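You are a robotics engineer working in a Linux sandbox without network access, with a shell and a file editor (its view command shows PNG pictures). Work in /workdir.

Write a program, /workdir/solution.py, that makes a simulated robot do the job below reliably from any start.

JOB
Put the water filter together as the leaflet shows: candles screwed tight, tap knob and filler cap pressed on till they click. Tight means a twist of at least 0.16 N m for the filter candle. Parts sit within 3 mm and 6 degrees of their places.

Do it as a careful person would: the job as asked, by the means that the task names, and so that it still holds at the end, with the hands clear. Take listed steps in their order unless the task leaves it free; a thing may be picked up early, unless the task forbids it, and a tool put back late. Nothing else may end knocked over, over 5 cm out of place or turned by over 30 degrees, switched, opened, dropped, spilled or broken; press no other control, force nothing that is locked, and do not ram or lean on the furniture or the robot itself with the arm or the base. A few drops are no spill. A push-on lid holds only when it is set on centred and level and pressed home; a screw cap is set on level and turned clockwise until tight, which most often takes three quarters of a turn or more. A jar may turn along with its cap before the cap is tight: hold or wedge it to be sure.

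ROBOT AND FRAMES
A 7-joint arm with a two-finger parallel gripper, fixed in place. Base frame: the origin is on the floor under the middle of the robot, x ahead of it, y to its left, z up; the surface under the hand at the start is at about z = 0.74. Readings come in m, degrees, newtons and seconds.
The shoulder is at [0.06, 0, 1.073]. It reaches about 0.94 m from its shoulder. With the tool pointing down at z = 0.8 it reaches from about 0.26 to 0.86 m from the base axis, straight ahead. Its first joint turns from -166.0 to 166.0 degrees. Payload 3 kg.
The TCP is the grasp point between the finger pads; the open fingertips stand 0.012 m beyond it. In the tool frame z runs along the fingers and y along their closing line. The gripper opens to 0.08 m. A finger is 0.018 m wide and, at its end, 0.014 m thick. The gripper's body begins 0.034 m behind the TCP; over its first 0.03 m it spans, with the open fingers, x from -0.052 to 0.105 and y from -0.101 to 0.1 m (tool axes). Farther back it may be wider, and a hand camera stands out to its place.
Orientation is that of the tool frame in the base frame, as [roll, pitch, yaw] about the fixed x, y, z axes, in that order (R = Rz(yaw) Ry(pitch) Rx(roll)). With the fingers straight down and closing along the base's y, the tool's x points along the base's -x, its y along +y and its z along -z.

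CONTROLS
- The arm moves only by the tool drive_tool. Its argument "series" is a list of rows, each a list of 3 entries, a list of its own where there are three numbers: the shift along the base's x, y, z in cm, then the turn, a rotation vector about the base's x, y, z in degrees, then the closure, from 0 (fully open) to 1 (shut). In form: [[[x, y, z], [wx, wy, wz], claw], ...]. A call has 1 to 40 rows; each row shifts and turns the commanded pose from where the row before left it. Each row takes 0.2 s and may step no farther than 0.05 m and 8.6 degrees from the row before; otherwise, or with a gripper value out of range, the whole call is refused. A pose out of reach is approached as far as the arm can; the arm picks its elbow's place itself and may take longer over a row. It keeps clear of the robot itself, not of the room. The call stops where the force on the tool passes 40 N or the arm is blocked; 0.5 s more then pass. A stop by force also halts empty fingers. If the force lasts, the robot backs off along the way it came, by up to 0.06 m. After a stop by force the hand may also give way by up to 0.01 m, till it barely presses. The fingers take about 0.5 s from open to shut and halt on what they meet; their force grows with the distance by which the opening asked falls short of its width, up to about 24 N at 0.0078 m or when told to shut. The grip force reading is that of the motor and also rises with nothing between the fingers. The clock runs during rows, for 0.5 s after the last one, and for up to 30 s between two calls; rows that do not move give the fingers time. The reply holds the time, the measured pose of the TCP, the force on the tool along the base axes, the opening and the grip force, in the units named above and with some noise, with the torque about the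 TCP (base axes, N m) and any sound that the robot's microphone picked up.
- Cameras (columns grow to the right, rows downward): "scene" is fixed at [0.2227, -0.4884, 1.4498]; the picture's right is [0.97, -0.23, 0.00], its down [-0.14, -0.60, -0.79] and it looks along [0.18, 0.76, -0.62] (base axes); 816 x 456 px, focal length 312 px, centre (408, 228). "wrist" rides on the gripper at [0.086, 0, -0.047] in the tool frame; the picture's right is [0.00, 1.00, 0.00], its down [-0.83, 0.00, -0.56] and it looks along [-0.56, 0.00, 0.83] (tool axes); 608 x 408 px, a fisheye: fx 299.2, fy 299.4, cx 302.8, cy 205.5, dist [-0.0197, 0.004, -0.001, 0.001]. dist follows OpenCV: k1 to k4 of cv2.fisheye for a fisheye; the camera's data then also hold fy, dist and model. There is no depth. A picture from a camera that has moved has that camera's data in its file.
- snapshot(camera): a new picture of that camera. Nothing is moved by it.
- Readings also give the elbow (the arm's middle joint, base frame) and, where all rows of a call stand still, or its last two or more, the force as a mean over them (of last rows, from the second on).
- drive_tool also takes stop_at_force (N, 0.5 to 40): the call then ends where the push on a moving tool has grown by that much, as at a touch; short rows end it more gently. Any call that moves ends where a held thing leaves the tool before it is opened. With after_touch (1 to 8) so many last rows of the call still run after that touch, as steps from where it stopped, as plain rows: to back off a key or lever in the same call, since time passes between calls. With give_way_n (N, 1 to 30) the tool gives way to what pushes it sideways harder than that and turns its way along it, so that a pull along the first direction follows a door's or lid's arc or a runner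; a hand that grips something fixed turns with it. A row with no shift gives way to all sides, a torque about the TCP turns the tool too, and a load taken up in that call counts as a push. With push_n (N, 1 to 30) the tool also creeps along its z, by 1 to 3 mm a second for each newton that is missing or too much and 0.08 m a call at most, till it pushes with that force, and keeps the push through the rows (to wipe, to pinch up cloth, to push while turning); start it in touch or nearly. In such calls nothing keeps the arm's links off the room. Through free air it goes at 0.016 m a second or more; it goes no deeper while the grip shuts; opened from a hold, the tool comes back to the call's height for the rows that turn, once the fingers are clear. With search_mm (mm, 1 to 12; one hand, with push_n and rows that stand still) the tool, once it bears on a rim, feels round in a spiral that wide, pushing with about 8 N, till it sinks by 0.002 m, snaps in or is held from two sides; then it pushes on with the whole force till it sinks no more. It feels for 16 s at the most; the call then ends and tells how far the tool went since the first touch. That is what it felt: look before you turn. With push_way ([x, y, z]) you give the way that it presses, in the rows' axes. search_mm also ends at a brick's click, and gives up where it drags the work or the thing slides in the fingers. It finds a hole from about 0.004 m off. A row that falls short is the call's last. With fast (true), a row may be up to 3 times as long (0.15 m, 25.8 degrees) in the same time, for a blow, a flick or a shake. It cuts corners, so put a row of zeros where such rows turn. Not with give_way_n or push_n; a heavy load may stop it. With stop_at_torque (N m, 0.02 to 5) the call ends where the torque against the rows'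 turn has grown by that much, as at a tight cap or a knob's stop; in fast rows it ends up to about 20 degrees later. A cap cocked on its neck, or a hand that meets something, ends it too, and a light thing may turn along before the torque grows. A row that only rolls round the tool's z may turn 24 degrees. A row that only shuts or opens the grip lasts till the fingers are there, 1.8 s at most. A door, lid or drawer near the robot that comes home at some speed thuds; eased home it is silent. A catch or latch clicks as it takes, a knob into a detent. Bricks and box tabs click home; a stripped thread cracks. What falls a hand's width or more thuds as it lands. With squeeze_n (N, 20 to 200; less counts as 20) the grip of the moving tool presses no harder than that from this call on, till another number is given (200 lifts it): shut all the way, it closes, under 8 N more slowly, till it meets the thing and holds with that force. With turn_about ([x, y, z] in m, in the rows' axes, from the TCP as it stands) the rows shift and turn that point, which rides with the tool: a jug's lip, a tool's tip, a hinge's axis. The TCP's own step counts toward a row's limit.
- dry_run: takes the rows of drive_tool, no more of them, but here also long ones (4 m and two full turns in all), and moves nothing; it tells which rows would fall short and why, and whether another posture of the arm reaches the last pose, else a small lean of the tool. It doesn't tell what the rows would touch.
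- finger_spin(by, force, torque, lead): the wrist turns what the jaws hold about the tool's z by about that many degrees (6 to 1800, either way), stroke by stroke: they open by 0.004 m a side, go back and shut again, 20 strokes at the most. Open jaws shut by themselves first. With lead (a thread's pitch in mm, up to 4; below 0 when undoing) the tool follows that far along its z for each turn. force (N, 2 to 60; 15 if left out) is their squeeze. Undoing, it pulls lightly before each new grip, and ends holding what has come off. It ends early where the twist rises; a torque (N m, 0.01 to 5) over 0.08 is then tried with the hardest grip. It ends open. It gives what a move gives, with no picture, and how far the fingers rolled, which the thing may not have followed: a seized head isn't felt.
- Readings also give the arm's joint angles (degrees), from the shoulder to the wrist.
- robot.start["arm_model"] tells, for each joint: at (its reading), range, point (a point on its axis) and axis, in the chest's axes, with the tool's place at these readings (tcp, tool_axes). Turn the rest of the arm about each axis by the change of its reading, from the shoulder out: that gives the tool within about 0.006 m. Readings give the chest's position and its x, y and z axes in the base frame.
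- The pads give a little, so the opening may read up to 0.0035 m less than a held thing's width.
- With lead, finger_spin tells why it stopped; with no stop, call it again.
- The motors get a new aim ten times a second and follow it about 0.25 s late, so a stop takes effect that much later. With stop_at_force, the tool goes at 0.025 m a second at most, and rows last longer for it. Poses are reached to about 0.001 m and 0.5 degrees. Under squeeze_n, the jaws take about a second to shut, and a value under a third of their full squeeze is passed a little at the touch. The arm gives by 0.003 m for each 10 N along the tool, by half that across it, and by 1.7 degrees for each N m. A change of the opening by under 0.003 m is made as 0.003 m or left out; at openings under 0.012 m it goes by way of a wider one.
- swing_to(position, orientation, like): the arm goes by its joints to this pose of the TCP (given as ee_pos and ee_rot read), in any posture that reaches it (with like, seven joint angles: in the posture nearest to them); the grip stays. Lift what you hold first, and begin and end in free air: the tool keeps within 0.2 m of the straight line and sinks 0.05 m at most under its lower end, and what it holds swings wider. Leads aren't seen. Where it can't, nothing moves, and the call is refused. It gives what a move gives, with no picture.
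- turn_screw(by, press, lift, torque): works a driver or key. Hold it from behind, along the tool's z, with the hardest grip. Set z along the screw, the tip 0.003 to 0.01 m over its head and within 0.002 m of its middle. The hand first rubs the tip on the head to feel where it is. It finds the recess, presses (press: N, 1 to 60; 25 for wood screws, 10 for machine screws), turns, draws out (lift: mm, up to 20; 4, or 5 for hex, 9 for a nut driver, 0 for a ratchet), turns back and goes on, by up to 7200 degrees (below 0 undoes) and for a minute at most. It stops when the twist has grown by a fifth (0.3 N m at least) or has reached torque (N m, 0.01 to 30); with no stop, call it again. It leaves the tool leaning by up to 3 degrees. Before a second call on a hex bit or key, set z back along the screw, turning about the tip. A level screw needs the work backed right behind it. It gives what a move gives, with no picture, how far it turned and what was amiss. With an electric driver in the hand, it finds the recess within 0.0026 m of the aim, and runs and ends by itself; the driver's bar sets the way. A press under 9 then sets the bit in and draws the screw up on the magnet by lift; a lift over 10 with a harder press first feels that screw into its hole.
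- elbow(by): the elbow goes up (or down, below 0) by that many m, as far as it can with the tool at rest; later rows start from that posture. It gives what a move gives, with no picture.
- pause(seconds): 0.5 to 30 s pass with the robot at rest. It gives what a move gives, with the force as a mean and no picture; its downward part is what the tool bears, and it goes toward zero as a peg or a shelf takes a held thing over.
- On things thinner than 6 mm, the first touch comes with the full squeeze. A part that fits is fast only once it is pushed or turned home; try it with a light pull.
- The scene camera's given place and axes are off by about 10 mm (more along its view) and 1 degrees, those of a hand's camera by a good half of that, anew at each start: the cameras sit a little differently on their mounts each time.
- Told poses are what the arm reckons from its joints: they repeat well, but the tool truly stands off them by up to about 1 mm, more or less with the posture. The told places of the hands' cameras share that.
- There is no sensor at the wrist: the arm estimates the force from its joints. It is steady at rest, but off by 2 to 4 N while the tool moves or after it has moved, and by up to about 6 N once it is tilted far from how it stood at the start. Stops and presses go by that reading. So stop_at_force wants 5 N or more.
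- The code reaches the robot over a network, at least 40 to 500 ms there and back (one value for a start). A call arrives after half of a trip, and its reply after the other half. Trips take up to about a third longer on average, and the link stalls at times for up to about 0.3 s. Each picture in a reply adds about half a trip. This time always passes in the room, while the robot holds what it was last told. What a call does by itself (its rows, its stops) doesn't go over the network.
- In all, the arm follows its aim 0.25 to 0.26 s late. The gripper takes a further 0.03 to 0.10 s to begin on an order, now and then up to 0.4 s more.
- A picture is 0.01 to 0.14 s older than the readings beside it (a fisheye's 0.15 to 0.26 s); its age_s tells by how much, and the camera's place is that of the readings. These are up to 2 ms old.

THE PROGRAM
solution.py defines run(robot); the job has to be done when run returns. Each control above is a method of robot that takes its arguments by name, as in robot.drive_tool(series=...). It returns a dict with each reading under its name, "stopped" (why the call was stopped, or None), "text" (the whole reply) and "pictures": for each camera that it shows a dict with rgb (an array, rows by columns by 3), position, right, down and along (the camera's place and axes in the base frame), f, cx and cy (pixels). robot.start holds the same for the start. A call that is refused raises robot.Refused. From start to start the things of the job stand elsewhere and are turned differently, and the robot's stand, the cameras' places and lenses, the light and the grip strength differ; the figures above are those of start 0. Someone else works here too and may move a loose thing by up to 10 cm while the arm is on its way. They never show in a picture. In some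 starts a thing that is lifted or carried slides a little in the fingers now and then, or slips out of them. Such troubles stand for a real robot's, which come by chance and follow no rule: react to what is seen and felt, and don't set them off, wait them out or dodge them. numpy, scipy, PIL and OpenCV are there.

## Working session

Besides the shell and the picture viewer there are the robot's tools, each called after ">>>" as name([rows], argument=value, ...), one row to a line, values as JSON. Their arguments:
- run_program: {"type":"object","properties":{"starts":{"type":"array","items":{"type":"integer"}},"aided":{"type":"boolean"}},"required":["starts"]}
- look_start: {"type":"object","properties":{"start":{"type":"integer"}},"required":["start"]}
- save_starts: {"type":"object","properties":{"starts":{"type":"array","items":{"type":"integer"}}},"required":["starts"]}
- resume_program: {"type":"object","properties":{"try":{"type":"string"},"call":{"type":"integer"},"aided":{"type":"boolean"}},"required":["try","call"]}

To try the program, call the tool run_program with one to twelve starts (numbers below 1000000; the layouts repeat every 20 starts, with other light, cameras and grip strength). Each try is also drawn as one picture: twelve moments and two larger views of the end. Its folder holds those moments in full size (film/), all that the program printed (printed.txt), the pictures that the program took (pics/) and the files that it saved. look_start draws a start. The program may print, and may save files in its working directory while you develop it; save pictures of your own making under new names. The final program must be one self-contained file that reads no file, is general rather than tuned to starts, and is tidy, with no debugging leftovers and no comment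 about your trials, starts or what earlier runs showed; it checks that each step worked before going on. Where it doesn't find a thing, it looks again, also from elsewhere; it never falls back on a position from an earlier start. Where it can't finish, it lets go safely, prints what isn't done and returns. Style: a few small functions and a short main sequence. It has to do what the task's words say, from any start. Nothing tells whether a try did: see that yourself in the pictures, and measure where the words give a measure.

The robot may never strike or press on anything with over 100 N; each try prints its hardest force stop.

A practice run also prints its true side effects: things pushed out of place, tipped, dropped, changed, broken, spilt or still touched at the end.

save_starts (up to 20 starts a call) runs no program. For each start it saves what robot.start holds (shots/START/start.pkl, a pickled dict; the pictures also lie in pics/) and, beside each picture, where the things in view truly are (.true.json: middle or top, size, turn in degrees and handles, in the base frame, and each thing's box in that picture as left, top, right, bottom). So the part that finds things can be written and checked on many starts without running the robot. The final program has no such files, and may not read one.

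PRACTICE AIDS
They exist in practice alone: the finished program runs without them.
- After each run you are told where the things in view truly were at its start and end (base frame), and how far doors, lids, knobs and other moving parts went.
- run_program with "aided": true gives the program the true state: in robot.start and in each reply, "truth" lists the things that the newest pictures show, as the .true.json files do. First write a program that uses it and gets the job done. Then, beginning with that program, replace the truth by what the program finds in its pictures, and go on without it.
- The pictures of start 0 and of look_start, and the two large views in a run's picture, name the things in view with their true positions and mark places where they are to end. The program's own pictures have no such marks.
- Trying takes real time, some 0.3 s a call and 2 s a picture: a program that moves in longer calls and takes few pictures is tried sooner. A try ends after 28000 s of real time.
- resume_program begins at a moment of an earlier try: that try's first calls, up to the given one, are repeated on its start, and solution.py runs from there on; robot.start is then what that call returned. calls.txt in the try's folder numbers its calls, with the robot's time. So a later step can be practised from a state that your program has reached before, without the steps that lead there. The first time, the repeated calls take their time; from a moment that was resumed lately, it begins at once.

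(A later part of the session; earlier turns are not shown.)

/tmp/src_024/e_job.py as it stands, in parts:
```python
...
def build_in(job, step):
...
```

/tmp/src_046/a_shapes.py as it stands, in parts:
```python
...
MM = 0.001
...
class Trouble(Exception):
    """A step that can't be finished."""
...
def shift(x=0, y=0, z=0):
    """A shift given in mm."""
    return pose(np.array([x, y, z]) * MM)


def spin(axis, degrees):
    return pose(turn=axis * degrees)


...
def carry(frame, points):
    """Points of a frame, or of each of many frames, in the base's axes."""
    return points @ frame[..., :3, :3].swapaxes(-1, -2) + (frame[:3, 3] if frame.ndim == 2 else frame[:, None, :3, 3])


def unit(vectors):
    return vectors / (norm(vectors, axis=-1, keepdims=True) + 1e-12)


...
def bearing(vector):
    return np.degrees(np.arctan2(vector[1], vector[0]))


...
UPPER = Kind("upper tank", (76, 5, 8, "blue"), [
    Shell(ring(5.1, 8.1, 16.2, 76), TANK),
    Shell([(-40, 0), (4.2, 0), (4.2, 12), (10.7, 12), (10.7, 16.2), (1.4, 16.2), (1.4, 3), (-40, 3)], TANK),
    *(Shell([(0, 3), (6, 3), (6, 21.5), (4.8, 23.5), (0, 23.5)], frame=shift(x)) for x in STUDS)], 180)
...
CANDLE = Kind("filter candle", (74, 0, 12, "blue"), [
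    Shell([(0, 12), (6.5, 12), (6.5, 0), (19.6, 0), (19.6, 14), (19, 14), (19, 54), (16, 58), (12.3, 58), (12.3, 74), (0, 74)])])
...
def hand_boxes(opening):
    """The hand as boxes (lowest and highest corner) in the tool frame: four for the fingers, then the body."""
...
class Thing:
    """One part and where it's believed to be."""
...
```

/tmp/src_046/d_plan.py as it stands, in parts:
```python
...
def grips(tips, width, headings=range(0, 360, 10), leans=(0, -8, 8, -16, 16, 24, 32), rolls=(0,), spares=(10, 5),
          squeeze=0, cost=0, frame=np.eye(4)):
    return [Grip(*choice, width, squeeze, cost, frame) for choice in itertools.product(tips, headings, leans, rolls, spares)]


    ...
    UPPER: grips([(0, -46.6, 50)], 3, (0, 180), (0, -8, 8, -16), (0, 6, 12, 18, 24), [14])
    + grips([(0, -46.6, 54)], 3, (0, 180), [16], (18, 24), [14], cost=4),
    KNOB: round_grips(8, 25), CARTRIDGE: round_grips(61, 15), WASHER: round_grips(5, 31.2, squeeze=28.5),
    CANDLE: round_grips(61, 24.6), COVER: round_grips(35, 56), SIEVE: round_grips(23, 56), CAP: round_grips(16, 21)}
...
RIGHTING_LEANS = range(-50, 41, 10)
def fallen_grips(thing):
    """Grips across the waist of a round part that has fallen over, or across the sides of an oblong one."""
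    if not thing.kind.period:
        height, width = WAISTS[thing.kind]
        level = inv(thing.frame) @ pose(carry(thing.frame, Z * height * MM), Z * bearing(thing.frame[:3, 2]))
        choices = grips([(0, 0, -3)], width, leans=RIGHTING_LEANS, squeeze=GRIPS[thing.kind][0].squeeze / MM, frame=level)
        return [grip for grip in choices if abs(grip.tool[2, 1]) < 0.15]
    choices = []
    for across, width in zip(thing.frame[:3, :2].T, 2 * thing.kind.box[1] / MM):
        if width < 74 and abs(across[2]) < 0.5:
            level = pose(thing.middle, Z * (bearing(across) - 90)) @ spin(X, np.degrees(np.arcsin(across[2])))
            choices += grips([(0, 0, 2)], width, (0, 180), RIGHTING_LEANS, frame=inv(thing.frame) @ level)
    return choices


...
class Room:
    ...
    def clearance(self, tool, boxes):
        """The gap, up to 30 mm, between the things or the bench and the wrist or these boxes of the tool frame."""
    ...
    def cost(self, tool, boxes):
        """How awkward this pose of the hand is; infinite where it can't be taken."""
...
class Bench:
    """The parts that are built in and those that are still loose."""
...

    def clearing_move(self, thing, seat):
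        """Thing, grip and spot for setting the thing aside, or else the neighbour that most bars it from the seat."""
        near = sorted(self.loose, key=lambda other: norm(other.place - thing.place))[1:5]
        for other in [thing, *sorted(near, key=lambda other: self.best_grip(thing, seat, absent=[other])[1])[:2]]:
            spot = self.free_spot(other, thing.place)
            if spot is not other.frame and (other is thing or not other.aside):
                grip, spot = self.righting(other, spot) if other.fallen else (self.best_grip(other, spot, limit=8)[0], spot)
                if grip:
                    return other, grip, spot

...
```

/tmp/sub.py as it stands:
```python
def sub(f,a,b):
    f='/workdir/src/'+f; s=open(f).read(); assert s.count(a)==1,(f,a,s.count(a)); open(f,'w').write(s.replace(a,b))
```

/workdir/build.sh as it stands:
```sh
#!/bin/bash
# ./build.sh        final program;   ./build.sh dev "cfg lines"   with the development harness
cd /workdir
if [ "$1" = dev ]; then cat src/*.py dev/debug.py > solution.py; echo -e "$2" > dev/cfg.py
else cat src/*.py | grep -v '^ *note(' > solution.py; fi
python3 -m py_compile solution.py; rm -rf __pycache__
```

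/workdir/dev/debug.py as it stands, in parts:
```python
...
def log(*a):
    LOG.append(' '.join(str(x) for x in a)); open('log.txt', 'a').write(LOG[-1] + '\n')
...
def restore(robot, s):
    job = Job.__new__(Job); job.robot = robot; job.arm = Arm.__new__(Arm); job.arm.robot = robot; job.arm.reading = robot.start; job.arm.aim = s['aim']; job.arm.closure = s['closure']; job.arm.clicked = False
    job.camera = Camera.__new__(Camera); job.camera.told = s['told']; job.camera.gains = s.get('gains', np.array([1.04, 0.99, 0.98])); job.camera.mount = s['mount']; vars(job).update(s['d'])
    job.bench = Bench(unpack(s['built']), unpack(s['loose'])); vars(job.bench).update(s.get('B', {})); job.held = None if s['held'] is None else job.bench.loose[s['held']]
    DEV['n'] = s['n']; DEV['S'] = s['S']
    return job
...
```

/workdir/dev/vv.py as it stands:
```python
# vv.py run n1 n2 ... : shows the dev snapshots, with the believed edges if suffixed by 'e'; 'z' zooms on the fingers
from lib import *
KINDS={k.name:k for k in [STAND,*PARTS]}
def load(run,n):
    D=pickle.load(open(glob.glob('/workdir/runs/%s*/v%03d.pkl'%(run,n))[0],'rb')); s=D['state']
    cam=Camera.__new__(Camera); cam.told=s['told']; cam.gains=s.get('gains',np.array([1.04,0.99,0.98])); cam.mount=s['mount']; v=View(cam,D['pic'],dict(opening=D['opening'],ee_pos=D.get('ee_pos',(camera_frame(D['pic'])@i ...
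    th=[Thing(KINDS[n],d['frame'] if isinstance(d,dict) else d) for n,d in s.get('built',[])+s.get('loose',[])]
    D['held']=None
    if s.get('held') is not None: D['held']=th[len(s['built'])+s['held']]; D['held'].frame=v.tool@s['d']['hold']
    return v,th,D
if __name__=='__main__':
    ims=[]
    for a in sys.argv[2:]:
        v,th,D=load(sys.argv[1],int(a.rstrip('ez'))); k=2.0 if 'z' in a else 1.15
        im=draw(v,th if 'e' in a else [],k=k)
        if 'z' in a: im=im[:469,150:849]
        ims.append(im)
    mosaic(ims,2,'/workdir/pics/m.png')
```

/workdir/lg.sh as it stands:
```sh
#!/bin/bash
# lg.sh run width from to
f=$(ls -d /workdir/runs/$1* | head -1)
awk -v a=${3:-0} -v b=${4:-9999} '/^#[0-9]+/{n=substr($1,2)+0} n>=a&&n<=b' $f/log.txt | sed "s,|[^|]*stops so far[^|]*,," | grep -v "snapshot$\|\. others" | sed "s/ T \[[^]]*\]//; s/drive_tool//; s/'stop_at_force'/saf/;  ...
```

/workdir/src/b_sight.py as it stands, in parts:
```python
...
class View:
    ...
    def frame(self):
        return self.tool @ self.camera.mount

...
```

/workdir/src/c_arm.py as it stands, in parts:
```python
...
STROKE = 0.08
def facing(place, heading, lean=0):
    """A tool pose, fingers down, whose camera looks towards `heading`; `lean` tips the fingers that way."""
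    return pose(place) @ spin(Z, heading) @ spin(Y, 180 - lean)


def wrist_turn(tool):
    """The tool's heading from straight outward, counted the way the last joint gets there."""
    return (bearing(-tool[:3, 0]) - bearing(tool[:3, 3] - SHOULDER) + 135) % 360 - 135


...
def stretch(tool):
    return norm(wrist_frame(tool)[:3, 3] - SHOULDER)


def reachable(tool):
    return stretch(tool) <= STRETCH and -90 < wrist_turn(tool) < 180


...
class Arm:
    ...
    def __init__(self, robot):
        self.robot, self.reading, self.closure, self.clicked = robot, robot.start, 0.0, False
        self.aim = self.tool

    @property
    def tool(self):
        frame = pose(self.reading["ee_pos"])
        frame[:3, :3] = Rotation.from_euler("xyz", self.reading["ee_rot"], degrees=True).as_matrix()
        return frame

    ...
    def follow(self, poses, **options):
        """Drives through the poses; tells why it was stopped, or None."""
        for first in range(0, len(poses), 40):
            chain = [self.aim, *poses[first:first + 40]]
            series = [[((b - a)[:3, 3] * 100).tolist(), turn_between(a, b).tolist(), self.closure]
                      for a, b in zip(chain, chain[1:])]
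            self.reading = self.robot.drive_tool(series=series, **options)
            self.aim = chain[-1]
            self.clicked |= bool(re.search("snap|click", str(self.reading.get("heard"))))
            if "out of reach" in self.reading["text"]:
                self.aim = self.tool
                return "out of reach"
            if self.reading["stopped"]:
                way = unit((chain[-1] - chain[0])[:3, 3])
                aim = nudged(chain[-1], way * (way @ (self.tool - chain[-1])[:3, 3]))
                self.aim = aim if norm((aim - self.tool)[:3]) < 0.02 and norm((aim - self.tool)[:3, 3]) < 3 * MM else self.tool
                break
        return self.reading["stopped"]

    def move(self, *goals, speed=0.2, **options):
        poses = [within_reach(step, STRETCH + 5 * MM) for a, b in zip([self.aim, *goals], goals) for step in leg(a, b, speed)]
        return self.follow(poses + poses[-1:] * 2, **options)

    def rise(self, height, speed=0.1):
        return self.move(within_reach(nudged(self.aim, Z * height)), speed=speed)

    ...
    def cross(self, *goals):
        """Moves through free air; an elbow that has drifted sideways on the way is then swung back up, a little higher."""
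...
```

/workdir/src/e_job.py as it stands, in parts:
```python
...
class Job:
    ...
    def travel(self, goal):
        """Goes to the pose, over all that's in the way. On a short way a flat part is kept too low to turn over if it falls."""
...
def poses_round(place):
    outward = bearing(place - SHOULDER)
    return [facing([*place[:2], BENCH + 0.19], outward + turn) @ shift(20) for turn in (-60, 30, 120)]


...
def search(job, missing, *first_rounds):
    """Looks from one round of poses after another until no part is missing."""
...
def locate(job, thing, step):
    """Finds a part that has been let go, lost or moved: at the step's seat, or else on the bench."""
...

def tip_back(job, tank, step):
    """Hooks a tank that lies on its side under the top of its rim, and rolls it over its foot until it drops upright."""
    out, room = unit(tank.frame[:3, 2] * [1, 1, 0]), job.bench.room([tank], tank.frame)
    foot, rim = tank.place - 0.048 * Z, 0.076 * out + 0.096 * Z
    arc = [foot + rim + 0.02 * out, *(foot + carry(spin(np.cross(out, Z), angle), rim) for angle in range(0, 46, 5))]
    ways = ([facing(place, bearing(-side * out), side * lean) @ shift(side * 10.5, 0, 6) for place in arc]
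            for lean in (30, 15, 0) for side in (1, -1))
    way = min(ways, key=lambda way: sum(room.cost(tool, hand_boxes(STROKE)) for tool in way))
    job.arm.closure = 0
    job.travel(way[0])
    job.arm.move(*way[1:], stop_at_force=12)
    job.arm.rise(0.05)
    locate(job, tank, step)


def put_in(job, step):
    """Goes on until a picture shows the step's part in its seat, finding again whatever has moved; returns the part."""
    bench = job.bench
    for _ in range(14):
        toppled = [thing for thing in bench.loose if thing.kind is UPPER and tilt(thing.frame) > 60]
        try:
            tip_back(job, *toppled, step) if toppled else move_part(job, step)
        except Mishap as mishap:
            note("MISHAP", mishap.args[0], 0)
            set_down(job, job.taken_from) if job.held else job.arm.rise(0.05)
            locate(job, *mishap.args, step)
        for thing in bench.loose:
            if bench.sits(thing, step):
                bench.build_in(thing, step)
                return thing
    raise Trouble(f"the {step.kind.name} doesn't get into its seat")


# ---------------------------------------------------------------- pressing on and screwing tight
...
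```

```bash
cd /workdir; for s in 2000 2001 2002 2003 2005 2006 2007 2009 2019; do echo "-- $s"; grep "TEST DROP\|found.*tank\|found cover\|seated.*tank.*tilt [1-9]\|gone" runs/048_start$s/log.txt | awk '/TEST DROP/{p=1} p' | sed 's/ H \[[^]]*\]//; s/  */ /g; s/ up \[[^]]*\]//; s/\[ /[/g' | cut -c1-130; done
```

```text
-- 2000
#68 TEST DROP lower tank [0.4095, 0.5799, 0.9434]
 . found lower tank tank m0.72 S [-234.5 -74.2 0. ] yaw 12.5 err [-0.7 0.4 0. ] tilt 0
#161 TEST DROP upper tank [0.3576, 0.7638, 1.0129]
 . found upper tank tank m0.79 S [-259. 8.4 50. ] yaw -8.5 err [-1.2 -0.3 -0.1] tilt 92
 . found upper tank tank m0.80 S [-252.8 51.9 0. ] yaw -8.6 err [-0.5 -0.3 -0. ] tilt 0
#340 TEST DROP cover [0.6369, 0.4789, 1.0932]
 . found cover cover m0.89 S [274. 27.1 -0. ] yaw -13.9 err [-0.5 -0.3 0.1] tilt 0
-- 2001
#71 TEST DROP lower tank [0.3193, 0.6209, 0.943]
 . found lower tank tank m0.71 S [-276.3 -97.9 0. ] yaw -14.3 err [0.5 0. -0. ] tilt 0
#172 TEST DROP upper tank [0.2988, 0.7964, 1.0419]
 . found upper tank tank m0.76 S [-297.2 90.9 0. ] yaw -21.8 err [-0.2 0.6 -0. ] tilt 0
 . found upper tank tank m0.78 S [-280.6 63.6 0. ] yaw -22.1 err [0.2 0.6 -0. ] tilt 0
-- 2002
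#74 TEST DROP lower tank [0.1435, 0.6375, 0.9329]
 . found lower tank tank m0.82 S [-308.9 -258.3 0. ] yaw -0.7 err [-0.1 0.5 0.3] tilt 0
#158 TEST DROP upper tank [0.3954, 0.7476, 1.0159]
 . found upper tank tank m0.79 S [-268.9 82.5 0. ] yaw 26.2 err [-0.6 1.2 0.3] tilt 0
#351 TEST DROP cover [0.5264, 0.5661, 1.1227]
 . found cover
 . found cover cover m0.61 S [409.4 125.1 0. ] yaw 19.6 err [11.5 4.2 0.4] tilt 180
-- 2003
#107 TEST DROP lower tank [0.4051, 0.5767, 0.9433]
 . found lower tank tank m0.79 S [-209.7 -70.8 -0. ] yaw 3.0 err [0.5 -0.7 -0.5] tilt 0
#199 TEST DROP upper tank [0.4498, 0.6457, 1.0127]
 . found upper tank tank m0.77 S [-253.4 110.9 -0. ] yaw 57.5 err [0.1 -0.1 -0.5] tilt 0
-- 2005
#64 TEST DROP lower tank [0.3454, 0.5973, 0.9443]
 . found lower tank tank m0.77 S [-237.6 -102.2 0. ] yaw -11.3 err [1.3 0.8 -0.3] tilt 0
#233 TEST DROP upper tank [0.4011, 0.6568, 1.0428]
 . found upper tank tank m0.81 S [-254.7 29.5 -0. ] yaw -24.7 err [2.2 0.6 -0.3] tilt 0
#410 TEST DROP cover [0.5928, 0.5418, 1.1081]
 . found cover cover m0.67 S [203.3 106.1 0. ] yaw 23.4 err [3.2 0.7 -0.2] tilt 0
-- 2006
#67 TEST DROP lower tank [0.3414, 0.6071, 0.9432]
 . found lower tank tank m0.75 S [-243.7 -118.9 0. ] yaw 22.3 err [-0.3 0.6 -0.1] tilt 0
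#146 TEST DROP upper tank [0.4488, 0.6155, 1.0116]
 . found upper tank tank m0.75 S [-63. 151.7 0. ] yaw 10.3 err [0.4 -0.3 -0.1] tilt 0
-- 2007
#70 TEST DROP lower tank [0.4044, 0.5702, 0.9426]
 . found lower tank tank m0.32 S [-156.9 -110.8 0. ] yaw -40.3 err [-8.3 3.7 -4. ] tilt 6
 . found lower tank tank m0.73 S [-146.5 -103.9 7.2] yaw -38.8 err [-1. 0.9 -0.1] tilt 6
#156 TEST DROP upper tank [0.461, 0.5865, 1.0116]
 . found upper tank tank m0.74 S [-100.4 122.9 0. ] yaw 0.7 err [-0.4 0.6 0.1] tilt 0
-- 2009
#68 TEST DROP lower tank [0.6758, 0.2156, 0.9419]
 . found lower tank tank m0.80 S [-281.3 -114.4 0. ] yaw -15.2 err [-0.3 0.2 -0.3] tilt 0
#178 TEST DROP upper tank [0.7962, 0.2707, 1.0131]
 . found upper tank tank m0.82 S [-238.2 79.4 0. ] yaw 6.3 err [-0.7 0.4 -0.3] tilt 0
#345 TEST DROP cover [0.7819, -0.0434, 1.1067]
 . found cover cover m0.83 S [219.2 45.8 0. ] yaw 3.7 err [-0.1 0. -0.2] tilt 0
-- 2019
#85 TEST DROP lower tank [0.3741, 0.582, 0.9418]
 . found lower tank tank m0.76 S [-188.6 -95.4 0. ] yaw -9.5 err [-0.7 0.7 0. ] tilt 0
#197 TEST DROP upper tank [0.4112, 0.6656, 1.0143]
 . found upper tank tank m0.87 S [-263.4 42.9 -0. ] yaw 23.6 err [-1.5 -0.3 -0. ] tilt 0
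#367 TEST DROP cover [0.3852, 0.4245, 1.075]
 . found cover cover m0.81 S [33.4 -213.1 -0. ] yaw -6.3 err [-0.5 -0.2 0.1] tilt 0
```

```bash
cd /workdir; cat > /tmp/sl2.py <<'E'
import re,glob,collections
import numpy as np
rows=[]; n=0
for f in sorted(glob.glob('/workdir/runs/0[2-4]*/log.txt')):
    L=open(f).read().split('\n'); lastp=None; grip=None; n+= any('checkpoint 13' in l for l in L) and any('checkpoint 1 ' in l for l in L)
    for i,l in enumerate(L):
        m=re.search(r' t(\d+) p \[(.*?)\]',l)
        if m:
            p=np.array(eval(m[2])); t=int(m[1])
            if 'left the tool' in l and grip is not None:
                g=next((re.search(r'MISHAP (\w+) .*tilt (\d+)',x) for x in L[i+1:i+8] if 'MISHAP' in x),None)
                if g: rows.append((g[1],int(g[2]),t-grip[0],round(1000*np.linalg.norm((p-grip[1])[:2])),round(1000*(p-grip[1])[2])))
            lastp=(t,p)
        if '. joint' in l: grip=lastp
d=collections.defaultdict(list)
for r in rows: d[r[0]].append(r[1:])
print(n,'full runs; (tilt, s after grip, lateral, rise)')
for k,v in d.items(): print(k,v)
E
python3 /tmp/sl2.py | tr -d ' ' ; cd dev; python3 vv.py 048_start2001 $(ls ../runs/048_start2001/v*.pkl | tail -1 | sed 's/.*v0*//; s/.pkl//') $(grep -B12 "found filter candle.*tilt 9" ../runs/048_start2001/log.txt | grep snapshot | tail -2 | cut -d' ' -f1 | tr -d '#' | tr '\n' ' '); grep "found filter candle.*tilt 9" ../runs/048_start2001/log.txt
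```

```text
71fullruns;(tilt,saftergrip,lateral,rise)
washer[(0,2,0,0),(0,4,0,0),(0,7,0,0),(0,2,0,0),(0,2,0,0),(0,5,0,0),(0,8,0,0),(0,2,0,-1),(0,5,0,0),(0,7,0,0),(0,1,0,0),(0,4,0,0),(0,6,0,0),(0,1,0,0),(0,4,0,0),(0,6,0,0),(0,1,0,0),(0,4,0,0),(0,6,0,0),(0,2,0,0),(0,4,0,0),(0,7,0,0),(0,2,0,0),(0,4,0,0),(0,7,0,0),(0,1,0,0),(0,4,0,0),(0,6,0,0),(0,2,0,-1),(0,4,0,-1),(0,6,0,0),(0,1,1,0),(0,4,1,0),(0,6,1,0),(53,7,41,271),(0,11,254,270),(0,1,0,-1),(0,3,0,0)]
dish[(0,9,123,39),(0,6,21,124),(18,6,79,124),(180,6,106,124),(0,3,0,31)]
cartridge[(0,4,0,30),(0,6,0,186),(90,6,0,156),(0,4,0,30),(0,6,1,117),(0,9,9,215)]
cap[(0,6,1,307)]
candle[(0,3,1,30),(91,5,0,126),(91,6,1,109),(91,7,31,212),(3,6,1,280),(9,4,1,29),(0,6,0,143),(0,4,1,30),(0,3,0,31),(91,6,0,140),(91,5,0,151),(91,6,0,166),(91,4,0,30),(0,3,0,29),(1,3,1,30),(91,6,3,120),(0,3,0,30)]
sieve[(180,9,176,311)]
grid[(0,6,12,122),(0,6,7,122),(0,3,0,30)]
tank[(0,5,1,29),(0,4,1,30),(0,6,1,137),(110,6,19,209),(0,7,1,139),(92,6,2,183)]
cover[(0,7,55,320),(0,8,11,180),(0,4,0,29),(0,8,15,304)]
knob[(90,3,0,30)]
   . found filter candle candle m0.75 S [131.3 -53.3  19.7] up [-1.  57.3] yaw -89.8 H [-259.2    4.4  169.8] err [-0.2  0.4 -0. ] tilt 91
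```

View /workdir/pics/m.png

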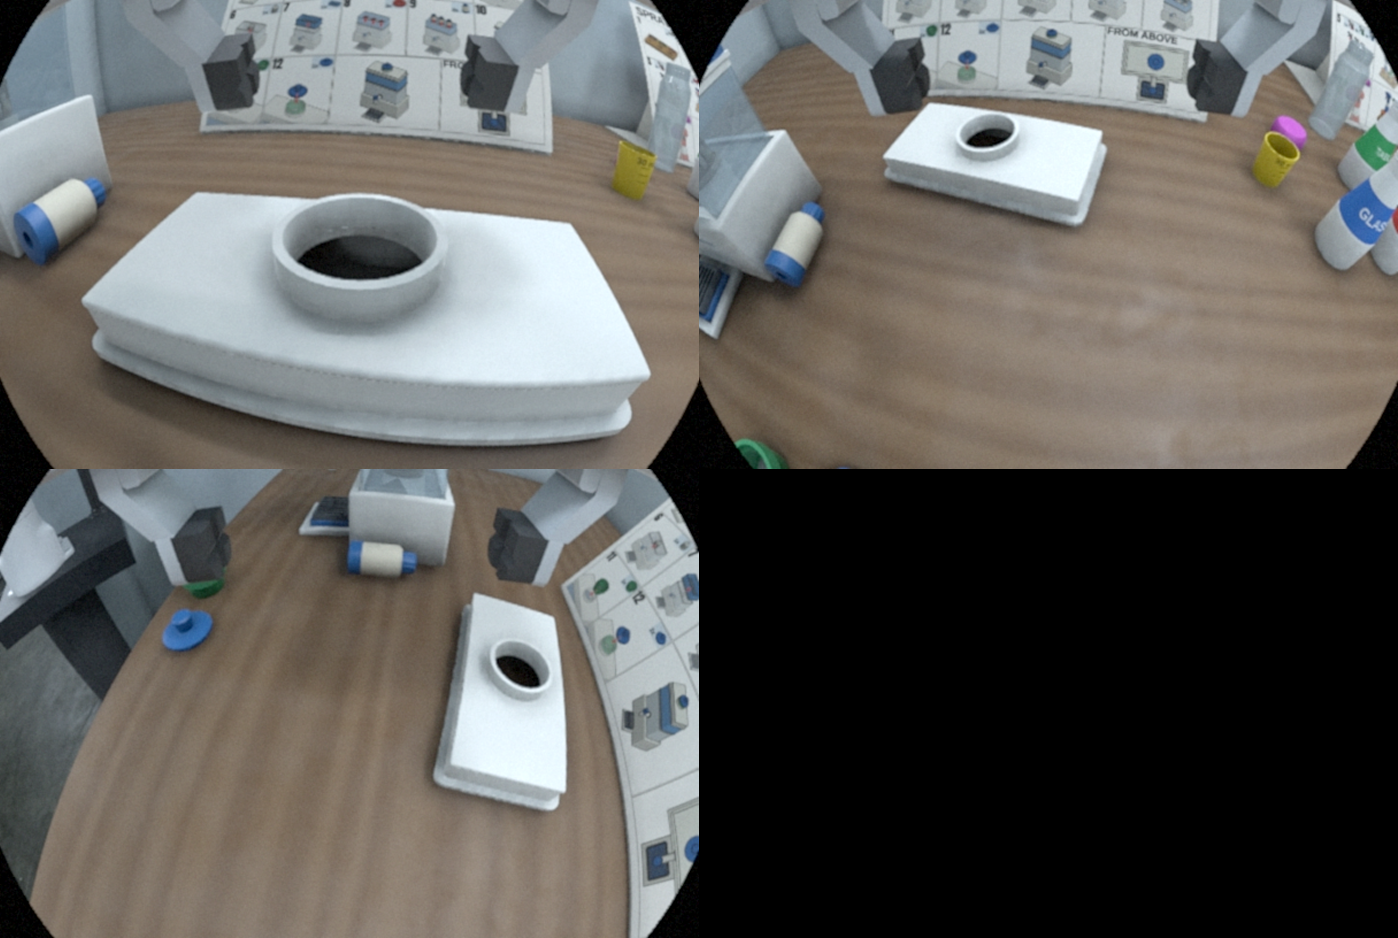

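```bash
cd /workdir/dev; cat > t_tip.py <<'E'
from vv import *
def bench_of(run,n):
    v,th,D=load(run,n); s=D['state']; nb=len(s['built']); B=Bench(th[:nb],th[nb:]); vars(B).update(s['B']); return B,s['d']['site']
if __name__=='__main__':
    B,S=bench_of('048_start2004',200)
    ns=sorted(int(f[-7:-4]) for f in glob.glob('/workdir/runs/048_start2004/v*.pkl'))
    tank=Thing(UPPER,S@shift(-212.9,103.1,49.3)@spin(Z,-25.9)@spin(X,-92))
    print(tank.frame[:3,2]@S[:3,:3])
    out, room = unit(tank.frame[:3, 2] * [1, 1, 0]), B.room([tank], tank.frame)
    for x in (0,-30,30,-55,55):
        foot, rim = carry(tank.frame,X*x*MM) - 0.048 * Z, 0.076 * out + 0.096 * Z
        arc = [foot + rim + 0.02 * out, *(foot + carry(spin(np.cross(out, Z), angle), rim) for angle in range(0, 46, 5))]
        for lean in (30,15,0,-15):
            for side in (1,-1):
                way=[facing(place, bearing(-side * out), side * lean) @ shift(side * 10.5, 0, 6) for place in arc]
                print(x,lean,side,'reach',sum(reachable(t) for t in way),'st %.0f'%(1000*max(stretch(t) for t in way)),'wt %.0f'%wrist_turn(way[0]),'gap %.0f'%(1000*min(room.clearance(t,hand_boxes(0.06)) for t in way)),end=' | ')
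            print()
E
sed -i "s/bench_of('048_start2004',200)/bench_of('048_start2004',199+1)/" t_tip.py; ls ../runs/048_start2004/v19*.pkl ../runs/048_start2004/v20*.pkl | xargs -n1 basename | tr '\n' ' '; python3 t_tip.py
```

```text
v190.pkl v192.pkl v194.pkl v196.pkl v198.pkl v200.pkl v206.pkl v208.pkl [ 0.4365357   0.89900979 -0.0348995 ]
0 30 1 reach 0 st 955 wt 139 gap 26 | 0 30 -1 reach 0 st 955 wt -41 gap 26 | 
0 15 1 reach 0 st 912 wt 139 gap 26 | 0 15 -1 reach 0 st 912 wt -41 gap 26 | 
0 0 1 reach 0 st 871 wt 139 gap 26 | 0 0 -1 reach 0 st 871 wt -41 gap 26 | 
0 -15 1 reach 0 st 835 wt 139 gap 26 | 0 -15 -1 reach 0 st 835 wt -41 gap 26 | 
-30 30 1 reach 0 st 973 wt 138 gap 30 | -30 30 -1 reach 0 st 973 wt -42 gap 30 | 
-30 15 1 reach 0 st 931 wt 138 gap 30 | -30 15 -1 reach 0 st 931 wt -42 gap 30 | 
-30 0 1 reach 0 st 891 wt 138 gap 30 | -30 0 -1 reach 0 st 891 wt -42 gap 30 | 
-30 -15 1 reach 0 st 855 wt 138 gap 30 | -30 -15 -1 reach 0 st 855 wt -42 gap 30 | 
30 30 1 reach 0 st 937 wt 140 gap -0 | 30 30 -1 reach 0 st 937 wt -40 gap -0 | 
30 15 1 reach 0 st 893 wt 140 gap -1 | 30 15 -1 reach 0 st 893 wt -40 gap -1 | 
30 0 1 reach 0 st 851 wt 140 gap -3 | 30 0 -1 reach 0 st 851 wt -40 gap -3 | 
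30 -15 1 reach 0 st 815 wt 140 gap -4 | 30 -15 -1 reach 0 st 815 wt -40 gap -4 | 
-55 30 1 reach 0 st 989 wt 136 gap 30 | -55 30 -1 reach 0 st 989 wt -44 gap 30 | 
-55 15 1 reach 0 st 947 wt 137 gap 30 | -55 15 -1 reach 0 st 947 wt -43 gap 30 | 
-55 0 1 reach 0 st 908 wt 137 gap 30 | -55 0 -1 reach 0 st 908 wt -43 gap 30 | 
-55 -15 1 reach 0 st 873 wt 137 gap 30 | -55 -15 -1 reach 0 st 873 wt -43 gap 30 | 
55 30 1 reach 0 st 923 wt 141 gap -8 | 55 30 -1 reach 0 st 923 wt -39 gap -8 | 
55 15 1 reach 0 st 878 wt 142 gap -7 | 55 15 -1 reach 0 st 878 wt -38 gap -7 | 
55 0 1 reach 0 st 836 wt 142 gap -7 | 55 0 -1 reach 0 st 836 wt -38 gap -7 | 
55 -15 1 reach 0 st 798 wt 142 gap -9 | 55 -15 -1 reach 0 st 798 wt -38 gap -9 | 
```

```bash
cd /workdir; python3 - <<'E'
exec(open('/tmp/sub.py').read())
s=open('/workdir/src/e_job.py').read()
a=s.index('def tip_back'); b=s.index('def put_in')
s=s[:a]+'''def tip_back(job, tank, step):
    """Rolls a tank that lies on its side over its foot, until it drops upright."""
    start, *arc = job.bench.tipping_way(tank)
    job.arm.closure = 0
    job.travel(start)
    job.arm.move(*arc, stop_at_force=12)
    job.arm.rise(0.05)
    locate(job, tank, step)


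'''+s[b:]
open('/workdir/src/e_job.py','w').write(s)
sub('d_plan.py','''    def clearing_move(self, thing, seat):
''','''    def tipping_way(self, tank):
        """The poses in which the open fingers hook under the top of a lying tank's rim and carry it up and over."""
        out, room = unit(tank.frame[:3, 2] * [1, 1, 0]), self.room([tank], tank.frame)
        foot, rim = tank.place - 0.048 * Z, 0.076 * out + 0.096 * Z
        arc = [foot + rim + 0.02 * out, *(foot + carry(spin(np.cross(out, Z), angle), rim) for angle in range(0, 46, 5))]
        for lean, side in itertools.product((30, 15, 0), (1, -1)):
            way = [facing(place, bearing(-side * out), side * lean) @ shift(side * 10.5, 0, 6) for place in arc]
            if max(room.cost(tool, hand_boxes(STROKE)) for tool in way) < 10:
                return way
        raise Trouble(f"the hand has no room to stand the {tank.kind.name} up")

    def clearing_move(self, thing, seat):
''')
sub('d_plan.py','''    """Grips across the waist of a round part that has fallen over, or across the sides of an oblong one."""
''','''    """Grips across the waist of a round part that has fallen over, a candle's also by its ends, or across an oblong one."""
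''')
sub('d_plan.py','''        return [grip for grip in choices if abs(grip.tool[2, 1]) < 0.15]
''','''        ends = grips([(-3, 0, -3)], 74, (90, 270), RIGHTING_LEANS, spares=[3], frame=level) if thing.kind is CANDLE else []
        return [grip for grip in choices if abs(grip.tool[2, 1]) < 0.15] + ends
''')
sub('d_plan.py','''    + grips([(0, -46.6, 54)], 3, (0, 180), [16], (18, 24), [14], cost=4),
''','''    + grips([(0, -46.6, 56)], 3, (0, 180), (16, -24, -32), (0, 12, 18, 24), [14], cost=4),
''')
E
grep -n "found filter candle.*tilt 9" -B3 -A3 runs/048_start2001/log.txt | cut -c1-100; grep checkpoint runs/048_start2001/log.txt | tail -1; grep -n "found upper tank tank m0.77" -B2 -A2 runs/048_start2003/log.txt | cut -c1-100;  grep "passed its limit" runs/048_start2004/log.txt | head -1 | cut -c200-
```

```text
603-#410 snapshot
604-#411 drive_tool {} rows 19 t1032 p [0.7817, 0.2907, 0.9295] F [-2.3, 1.0, -1.1] T [-0.22, -0.2, 
605-#412 snapshot
606:   . found filter candle candle m0.75 S [131.3 -53.3  19.7] up [-1.  57.3] yaw -89.8 H [-259.2  
607-#413 drive_tool {} rows 17 t1040 p [0.4847, 0.2921, 0.8497] F [-1.2, 0.5, -0.2] T [-0.13, -0.12,
608-#414 swing_to {}  t1041 p [0.4838, 0.2924, 0.9101] F [-1.3, 1.6, -1.1] T [-0.19, 0.0, -0.14] o75
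609-#415 drive_tool {} rows 6 t1043 p [0.4841, 0.2921, 0.8501] F [-1.5, 1.4, -0.3] T [-0.16, -0.09, 
=== checkpoint 11 call 395 cpu 70
307-#206 drive_tool {} rows 19 t431 p [0.492, 0.6609, 0.9697] F [1.0, -1.7, -0.9] T [0.16, 0.07, 0.0
308-#207 snapshot
309:   . found upper tank tank m0.77 S [-253.4  110.9   -0. ] up [ 0. -0.] yaw 57.5 H [ -83.5 -165.2
310-#208 drive_tool {} rows 20 t440 p [0.5729, 0.4124, 0.8873] F [4.1, -1.3, 2.0] T [0.13, 0.58, 0.0
311-#209 snapshot
 limit at 50 N (the readings are from after the stop); the commanded pose is now the measured one
```

```bash
cd /workdir; grep -h -o "stopped in row [0-9]*: [a-zA-Z ,']*" runs/*/log.txt | sed 's/row [0-9]*/row/' | sort | uniq -c | sort -rn | head; python3 - <<'E'
exec(open('/tmp/sub.py').read())
sub('c_arm.py','''        self.robot, self.reading, self.closure, self.clicked = robot, robot.start, 0.0, False
        self.aim = self.tool
''','''        self.robot, self.reading, self.closure = robot, robot.start, 0.0
        self.aim, self.clicked, self.bumps = self.tool, False, 0
''')
sub('c_arm.py','''            if "out of reach" in self.reading["text"]:
''','''            self.bumps += bool(re.search("limit|blocked", str(self.reading["stopped"])))
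            if "out of reach" in self.reading["text"]:
''')
sub('e_job.py','''                bench.build_in(thing, step)
                return thing
''','''                bench.build_in(thing, step)
                return thing
        if job.arm.bumps > 1:
            raise Trouble("the hand keeps meeting something")
''')
s=open('/workdir/dev/debug.py').read().replace("job.arm.clicked = False","job.arm.clicked = False; job.arm.bumps = 0"); open('/workdir/dev/debug.py','w').write(s)
E
cat > /tmp/pre1.py <<'E'
for x in [t for t in job.bench.loose if t.kind is KIND]: job.bench.loose.remove(x)
search(job,[KIND],poses_round(np.array(PLACE)))
E
./build.sh dev "RESUME=('048_start2001',11,412)\nLAST=12\nPRE='search(job,[CANDLE],poses_round(np.array([0.66,0.42,0.9])))'"
```

```text
   1583 stopped in row: FORCE
     95 stopped in row: the held thing left the tool
     14 stopped in row: the force on the tool passed its limit at 
      3 stopped in row: the force on the tool changed by as much as was asked
      3 stopped in row: the arm was blocked
      2 stopped in row: the torque grew by the amount asked
      2 stopped in row: the arm was blocked 
```

>>> resume_program(try="048_start2001", call=412, aided=true)

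```text
start 2001: the program ran to its end; ended at 1939 s after 387 calls; force stops 0; side effects: none; picture: runs/049_start2001/film.png
truly, at the start (base frame, m): drip dish middle [0.325, 0.451, 0.747], turned -48.0 degrees; drip grid middle [0.442, 0.384, 0.749], turned -32.0 degrees; clear lower tank middle [0.202, 0.695, 0.79], turned -60.0 degrees; mineral cartridge middle [0.269, 0.528, 0.778], turned -43.0 degrees; blue upper tank middle [0.34, 0.826, 0.778], turned -60.0 degrees; red sealing washer middle [0.533, 0.342, 0.744], turned -39.0 degrees; red sealing washer middle [0.627, 0.328, 0.744], turned -36.0 degrees; red sealing washer middle [0.663, 0.272, 0.744], turned -69.0 degrees; filter cover middle [0.794, 0.438, 0.762], turned -57.0 degrees; green filler sieve middle [0.484, 0.292, 0.755], turned -41.0 degrees; blue tap knob middle [0.65, 0.166, 0.749], turned -58.0 degrees; filter candle middle [0.605, 0.388, 0.777], turned -50.0 degrees; filter candle middle [0.695, 0.358, 0.777], turned -25.0 degrees; filter candle middle [0.767, 0.303, 0.777], turned -69.0 degrees; blue filler cap middle [0.552, 0.246, 0.754], turned -45.0 degrees
truly, at the end (base frame, m): drip dish middle [0.447, 0.504, 0.754], turned -45.0 degrees; drip grid middle [0.448, 0.504, 0.76], turned -45.0 degrees; clear lower tank middle [0.494, 0.552, 0.874], turned -45.0 degrees; mineral cartridge middle [0.515, 0.574, 0.866], turned -68.0 degrees; blue upper tank middle [0.515, 0.573, 0.95], turned -44.0 degrees; red sealing washer middle [0.558, 0.532, 0.92], turned -122.0 degrees; filter cover middle [0.728, 0.296, 0.762], turned -45.0 degrees; green filler sieve middle [0.166, 0.647, 0.755], turned -11.0 degrees; blue tap knob middle [0.447, 0.504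, 0.871], turned 42.0 degrees; filter candle middle [0.515, 0.573, 0.961], turned -51.0 degrees; filter candle middle [0.472, 0.615, 0.961], turned -6.0 degrees; filter candle middle [0.506, 0.262, 0.759], turned 123.0 degrees; blue filler cap middle [0.654, 0.18, 0.754], turned -165.0 degrees
FAILED Trouble("the filter candle doesn't get into its seat")
```

```bash
cd /workdir; grep "\. \(found\|confirm\|load\|MISHAP\|TRUE\|gone\)\|left the tool\|FORCE" runs/049_start2001/log.txt | sed 's/ H \[[^]]*\]//; s/  */ /g; s/\[ /[/g; s/ T \[[^]]*\]//; s/ q \[[^]]*\]//' | cut -c1-150 | grep -v "confirm rival" | head -70
```

```text
 . found filter candle candle m0.77 S [132.5 -53.4 20.3] up [-1.1 57.3] yaw -89.6 err [0.6 -0.4 0.7] tilt 91
 . load 0 0.3 px 0.00 sieve m0.88 S [175.2 -220.1 30.2] up [0. 0.] yaw -0.2 err [0.3 -0.2 0.7] tilt 0
 . load 0 0.1 px 0.00 sieve m0.83 S [-298.5 -194.9 39.3] up [-0.2 0. ] yaw 30.1 err [-0.2 0.4 0.8] tilt 0
#431 drive_tool {'stop_at_force': 5} rows 14 t1078 p [0.1663, 0.647, 0.7753] F [-1.6, 1.4, -0.3] o56.2 stopped in row 12: FORCE
 . load 0 0.5 px 0.00 cap m0.80 S [255.8 -205.5 30.4] up [-0.2 0.6] yaw 0.1 err [0.8 0.3 1. ] tilt 0
 . load 0 0.3 px 0.00 cap m0.78 S [374.7 -179.8 40.6] up [-0. 0.2] yaw -120.3 err [-0.1 0.3 0.2] tilt 1
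#446 drive_tool {'stop_at_force': 5} rows 14 t1111 p [0.6551, 0.1798, 0.7684] F [0.6, -0.4, 0.2] o20.4 stopped in row 11: FORCE
 . load 0 1.3 px 0.00 cover m0.75 S [290.6 107.4 30.4] up [-0.1 0.3] yaw -9.7 err [0.4 0.1 0.5] tilt 0
 . load 0 0.2 px 0.00 cover m0.72 S [345.1 -45.4 41. ] up [-0.1 0.1] yaw -0.3 err [-0.1 -0.6 1.1] tilt 0
#461 drive_tool {'stop_at_force': 5} rows 14 t1144 p [0.7283, 0.2955, 0.788] F [-1.3, 0.2, -1.1] o55.9 stopped in row 12: FORCE
#470 drive_tool {} rows 6 t1164 p [0.6033, 0.4607, 0.7938] F [-0.3, 0.3, -1.1] o21.8 stopped in row 5: the held thing left the tool; the commanded pos
 . MISHAP candle m0.00 S [131.7 -54.3 49.7] up [-1. 57.3] yaw -95.5 err [-2.7 -5.6 29.8] tilt 91
 . found filter candle candle m0.77 S [131.2 -47.5 19.5] up [-1.9 57.3] yaw -89.4 err [1.3 0.1 0.3] tilt 91
 . load 0 0.5 px 0.00 candle m0.36 S [129.7 -47.9 50.1] up [-2.1 57.3] yaw -41.9 err [-0. -0.1 -0.1] tilt 91
 . load 0 0.2 px 0.00 candle m0.39 S [220.3 -189.9 58.8] up [-14.9 -55.3] yaw 164.9 err [0.5 0.8 -0.2] tilt 90
#492 drive_tool {'stop_at_force': 5} rows 14 t1223 p [0.5038, 0.2671, 0.7695] F [-0.5, 1.9, -0.8] o73.6 stopped in row 12: FORCE
 . found filter candle candle m0.78 S [222.3 -190.7 20.5] up [-15.7 -55.1] yaw 74.6 err [0. 0.3 0.6] tilt 91
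 . MISHAP candle m0.00 S [222.5 -191.2 20.5] up [-15.8 -55.1] yaw 74.6 err [-0.2 -0.1 0.6] tilt 91
 . found filter candle candle m0.77 S [222.4 -190.7 20.6] up [-15.8 -55.1] yaw 74.6 err [0.1 0.3 0.7] tilt 91
 . MISHAP candle m0.00 S [222.6 -191.2 20.6] up [-15.8 -55.1] yaw 74.6 err [-0.1 -0.3 0.7] tilt 91
 . found filter candle candle m0.80 S [222.3 -190.7 20.4] up [-15.7 -55.1] yaw 76.3 err [0.1 0.2 0.5] tilt 91
 . MISHAP candle m0.00 S [222.5 -191.2 20.4] up [-15.7 -55.1] yaw 76.3 err [-0.1 -0.2 0.5] tilt 91
 . found filter candle candle m0.76 S [222.3 -190.8 20.7] up [-15.7 -55.1] yaw 76.9 err [0. 0.1 0.8] tilt 91
 . MISHAP candle m0.00 S [222.4 -191. 20.7] up [-15.8 -55.1] yaw 76.9 err [-0.1 0. 0.8] tilt 91
 . found filter candle candle m0.77 S [222.4 -190.7 20.3] up [-15.6 -55.1] yaw 77.9 err [0.2 0.1 0.4] tilt 91
 . MISHAP candle m0.00 S [222.4 -191.1 20.3] up [-15.7 -55.1] yaw 77.9 err [-0.1 -0.1 0.4] tilt 91
 . found filter candle candle m0.77 S [222.5 -190.7 20.8] up [-15.7 -55.1] yaw 77.1 err [0.2 0.2 0.9] tilt 91
 . MISHAP candle m0.00 S [222.4 -191. 20.8] up [-15.8 -55.1] yaw 77.1 err [-0.1 -0. 0.9] tilt 91
 . found filter candle candle m0.77 S [222.6 -190.9 20.5] up [-15.8 -55.1] yaw 77.0 err [0.1 0. 0.7] tilt 91
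 . MISHAP candle m0.00 S [222.4 -191.1 20.5] up [-15.7 -55.1] yaw 77.0 err [-0.1 -0. 0.7] tilt 91
 . found filter candle candle m0.78 S [222.4 -190.7 20.5] up [-15.7 -55.1] yaw 78.0 err [0.1 0.2 0.6] tilt 91
 . MISHAP candle m0.00 S [222.5 -191.2 20.5] up [-15.8 -55.1] yaw 78.0 err [-0.2 -0.1 0.6] tilt 91
 . found filter candle candle m0.77 S [222.4 -190.8 20.2] up [-15.6 -55.1] yaw 76.4 err [0.2 0.1 0.3] tilt 91
 . MISHAP candle m0.00 S [222.5 -191.1 20.2] up [-15.7 -55.1] yaw 76.4 err [-0. -0.1 0.3] tilt 91
 . found filter candle candle m0.77 S [222.4 -190.7 20.3] up [-15.7 -55.1] yaw 74.6 err [0.2 0.1 0.5] tilt 91
```

```bash
cd /workdir; ./lg.sh 049 170 463 471;  echo; ./lg.sh 049 170 500 512; grep -n "confirm rival" runs/049_start2001/log.txt | tail -3 | cut -c1-100; cd dev; python3 vv.py 049 $(awk '/snapshot/{n=substr($1,2)} /MISHAP/{c++; if(c==1||c==2)printf "%se %se ",p,n} /snapshot/{p=q; q=n}' ../runs/049_start2001/log.txt)
```

```text
#463 {} t1147 p [0.728, 0.2958, 0.838] F [-0.5, 0.8, -0.2] o61.8 
 . confirm rival 0.71 cover m0.71 S [345.4 -44.7 0.] up [-0. 0.] yaw 0.1 H [39.3 -0.1 89.8] err [0.7 0.6 0.1] tilt 0
#465 {} t1156 p [0.6051, 0.4609, 0.8409] F [-0.7, 1.0, -0.5] o79.9 
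 . confirm rival 0.27 candle m0.64 S [132.3 -53.3 20.3] up [-1.2 57.3] yaw -89.6 H [-55. -37.2 59.9] err [0.4 -0.2 0.7] tilt 91
#467 {saf: 6} t1161 p [0.604, 0.4606, 0.7643] F [-2.1, 0.2, -0.2] o79.9 
 . confirm rival 0.28 candle m0.56 S [132.5 -52.9 20.3] up [-1.4 57.3] yaw -89.6 H [3.1 -36. 9.9] err [0.7 0.1 0.7] tilt 91
 . joint candle m0.60 S [132.5 -53.1 20.3] up [-1.5 57.3] yaw -89.6 H [3.1 -36.1 9.9] err [0.5 -0. 0.7] tilt 91
#469 {} t1163 p [0.604, 0.4607, 0.7647] F [-1.8, -0.9, 1.8] o73.6 
#470 {} t1164 p [0.6033, 0.4607, 0.7938] F [-0.3, 0.3, -1.1] o21.8  5: the held thing left the tool; the commanded pose is now the measured one
 . MISHAP candle m0.00 S [131.7 -54.3 49.7] up [-1. 57.3] yaw -95.5 H [2.9 -37. 10.3] err [-2.7 -5.6 29.8] tilt 91

 . found filter candle candle m0.78 S [222.3 -190.7 20.5] up [-15.7 -55.1] yaw 74.6 H [-17. 1. 169.6] err [0. 0.3 0.6] tilt 91
#501 {} t1255 p [0.4948, 0.2552, 0.8405] F [0.7, 2.2, -0.5] o58.1 
#502 swing_to {} t1256 p [0.4955, 0.2563, 0.9008] F [-0.9, 1.9, -0.3] o58.1 
#503 {} t1258 p [0.495, 0.2568, 0.8411] F [-1.0, 1.9, 0.6] o58.1 
 . confirm rival 0.41 candle m0.77 S [222.3 -191.1 20.5] up [-15.8 -55.1] yaw 74.6 H [-30.6 0.6 89.2] err [-0.2 0. 0.6] tilt 91
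#505 {saf: 6} t1263 p [0.4961, 0.2573, 0.7705] F [-0.7, 0.2, -0.3] o58.1 
#506 {saf: 6} t1264 p [0.4958, 0.2561, 0.7729] F [-2.0, 1.2, 0.7] o58.1 OOR: row 3 (row 3: joint 5 at its end (1 is at the shoulder); short by 0.003 m and 0.0 degrees)
#507 {saf: 6} t1266 p [0.4961, 0.2573, 0.7683] F [-1.0, 0.3, -0.8] o58.1 
#508 {saf: 6} t1269 p [0.4959, 0.2564, 0.7707] F [-1.3, 2.1, -1.3] o58.1 
#509 {saf: 6} t1271 p [0.4959, 0.2565, 0.7688] F [-0.8, 1.2, -0.6] o58.1 
#510 {saf: 6} t1273 p [0.496, 0.2564, 0.7696] F [-0.7, 1.0, 0.8] o58.1 
#511 {saf: 6} t1275 p [0.4961, 0.2564, 0.7694] F [-1.6, 1.6, -1.0] o58.1 
#512 {saf: 6} t1277 p [0.4958, 0.257, 0.7684] F [-0.8, 2.3, -0.6] o58.1 
474:   . confirm rival 0.00 candle m0.57 S [ 222.4 -191.    20.2] up [-15.7 -55.1] yaw 76.4 H [24.7 
478:   . confirm rival 0.00 candle m0.56 S [ 222.5 -191.1   20.2] up [-15.7 -55.1] yaw 76.4 H [24.8 
482:   . confirm rival 0.00 candle m0.54 S [ 222.5 -191.1   20.2] up [-15.8 -55.1] yaw 76.4 H [24.7 
```

View /workdir/pics/m.png

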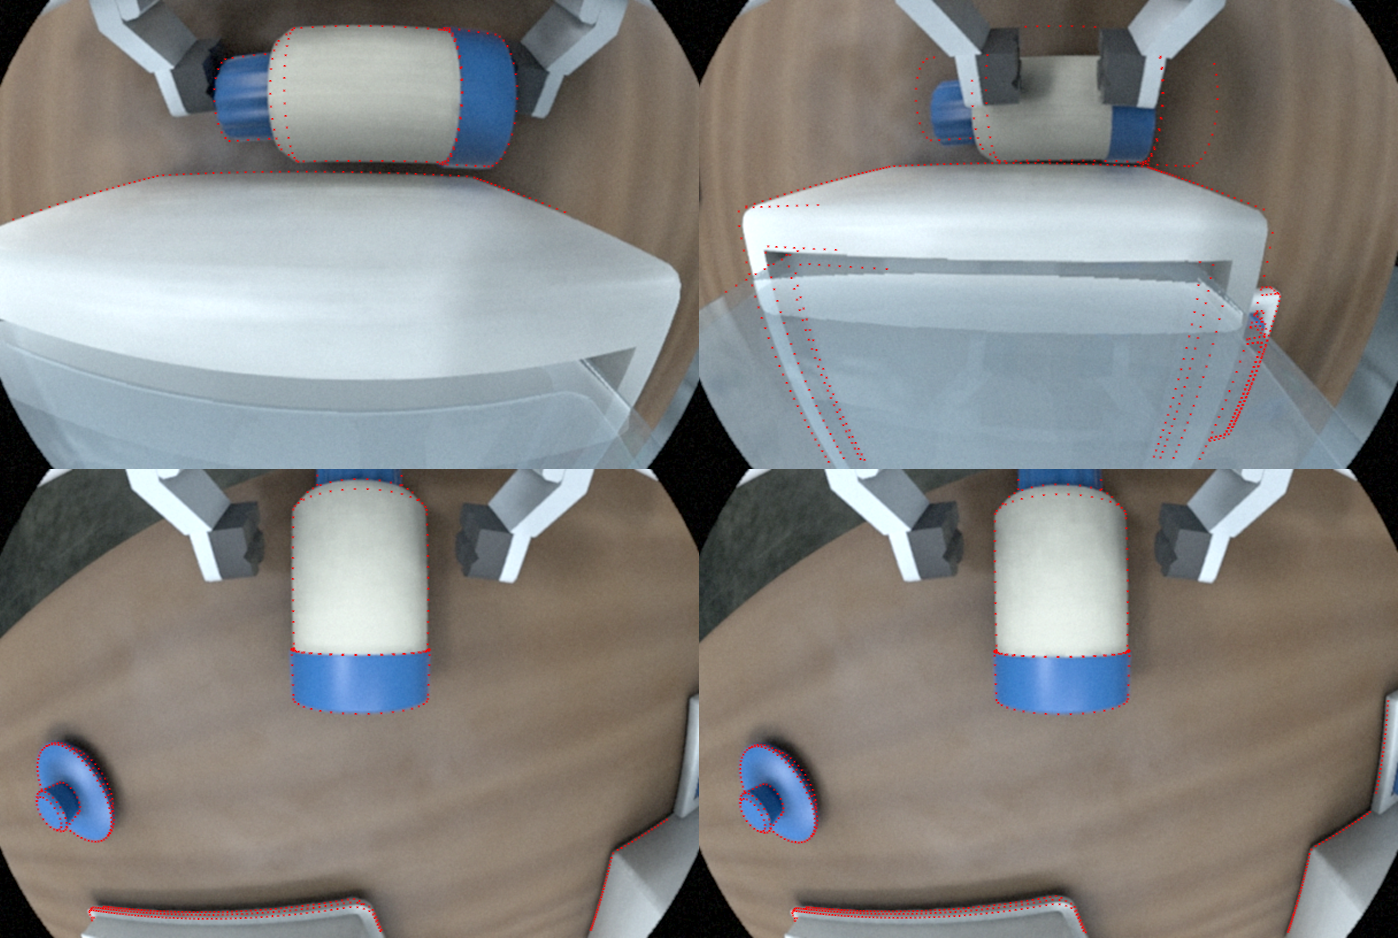

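```bash
cd /workdir; grep "^#50[1-9] \|^#51[0-9] " runs/049_start2001/log.txt | grep -o "^#[0-9]*\|q \[[^]]*\]\|joint [0-9] at its end" | tr '\n' ' ' | sed 's/#/\n#/g' | head -14; echo; python3 - <<'E'
import pickle,glob
f=glob.glob('/workdir/shots/*/start.pkl')[0]; s=pickle.load(open(f,'rb'))
print(s['arm_model'])
E
grep -h -o "joint [0-9] at its end" runs/0[3-4]*/log.txt | sort | uniq -c; grep -l "joint [0-9] at its end" runs/04*/log.txt
```

```text
#501 q [ -54   58   69  144 -154   41  -76] 
#502 q [ -65   66   80  148 -142   45  -93] 
#503 q [ -60   71   71  146 -154   47  -89] 
#504 
#505 q [ -53   74   61  141 -164   47  -82] 
#506 q [ -55   76   62  141 -164   48  -86] joint 5 at its end 
#507 q [ -53   74   61  140 -164   47  -83] 
#508 q [ -55   76   62  141 -164   48  -85] 
#509 q [ -54   75   61  141 -164   47  -84] 
#510 q [ -55   76   61  141 -164   48  -86] 
#511 q [ -55   77   61  141 -164   48  -86] 
#512 q [ -53   74   61  140 -164   47  -84] 
#513 

{'at': [-4.11, -19.17, -1.07, 144.87, -0.46, 54.31, -4.9], 'range': [[-164.0, 164.0], [-99.0, 99.0], [-164.0, 164.0], [6.0, 174.0], [-164.0, 164.0], [-33.0, 179.0], [-209.0, 119.0]], 'point': [[0.06, 0.0, 0.0], [0.06, 0.0, 0.0], [-0.0435, 0.0074, 0.2985], [0.0341, 0.0003, 0.3256], [0.3927, -0.0309, 0.1684], [0.3927, -0.0309, 0.1684], [0.4804, -0.0384, 0.0614]], 'axis': [[0.0, 0.0, 1.0], [0.0717, 0.9974, 0.0], [-0.3275, 0.0235, 0.9446], [0.0893, 0.996, 0.0061], [0.8091, -0.069, -0.5836], [0.0846, 0.9964, -0.0004], [-0.0003, -0.0004, -1.0]], 'slides': [False, False, False, False, False, False, False], 'tcp': [0.4803, -0.0384, -0.0386], 'tool_axes': [[-1.0, -0.0008, 0.0003], [-0.0008, 1.0, -0.0004], [-0.0003, -0.0004, -1.0]]}
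     60 joint 5 at its end
runs/049_start2001/log.txt
```

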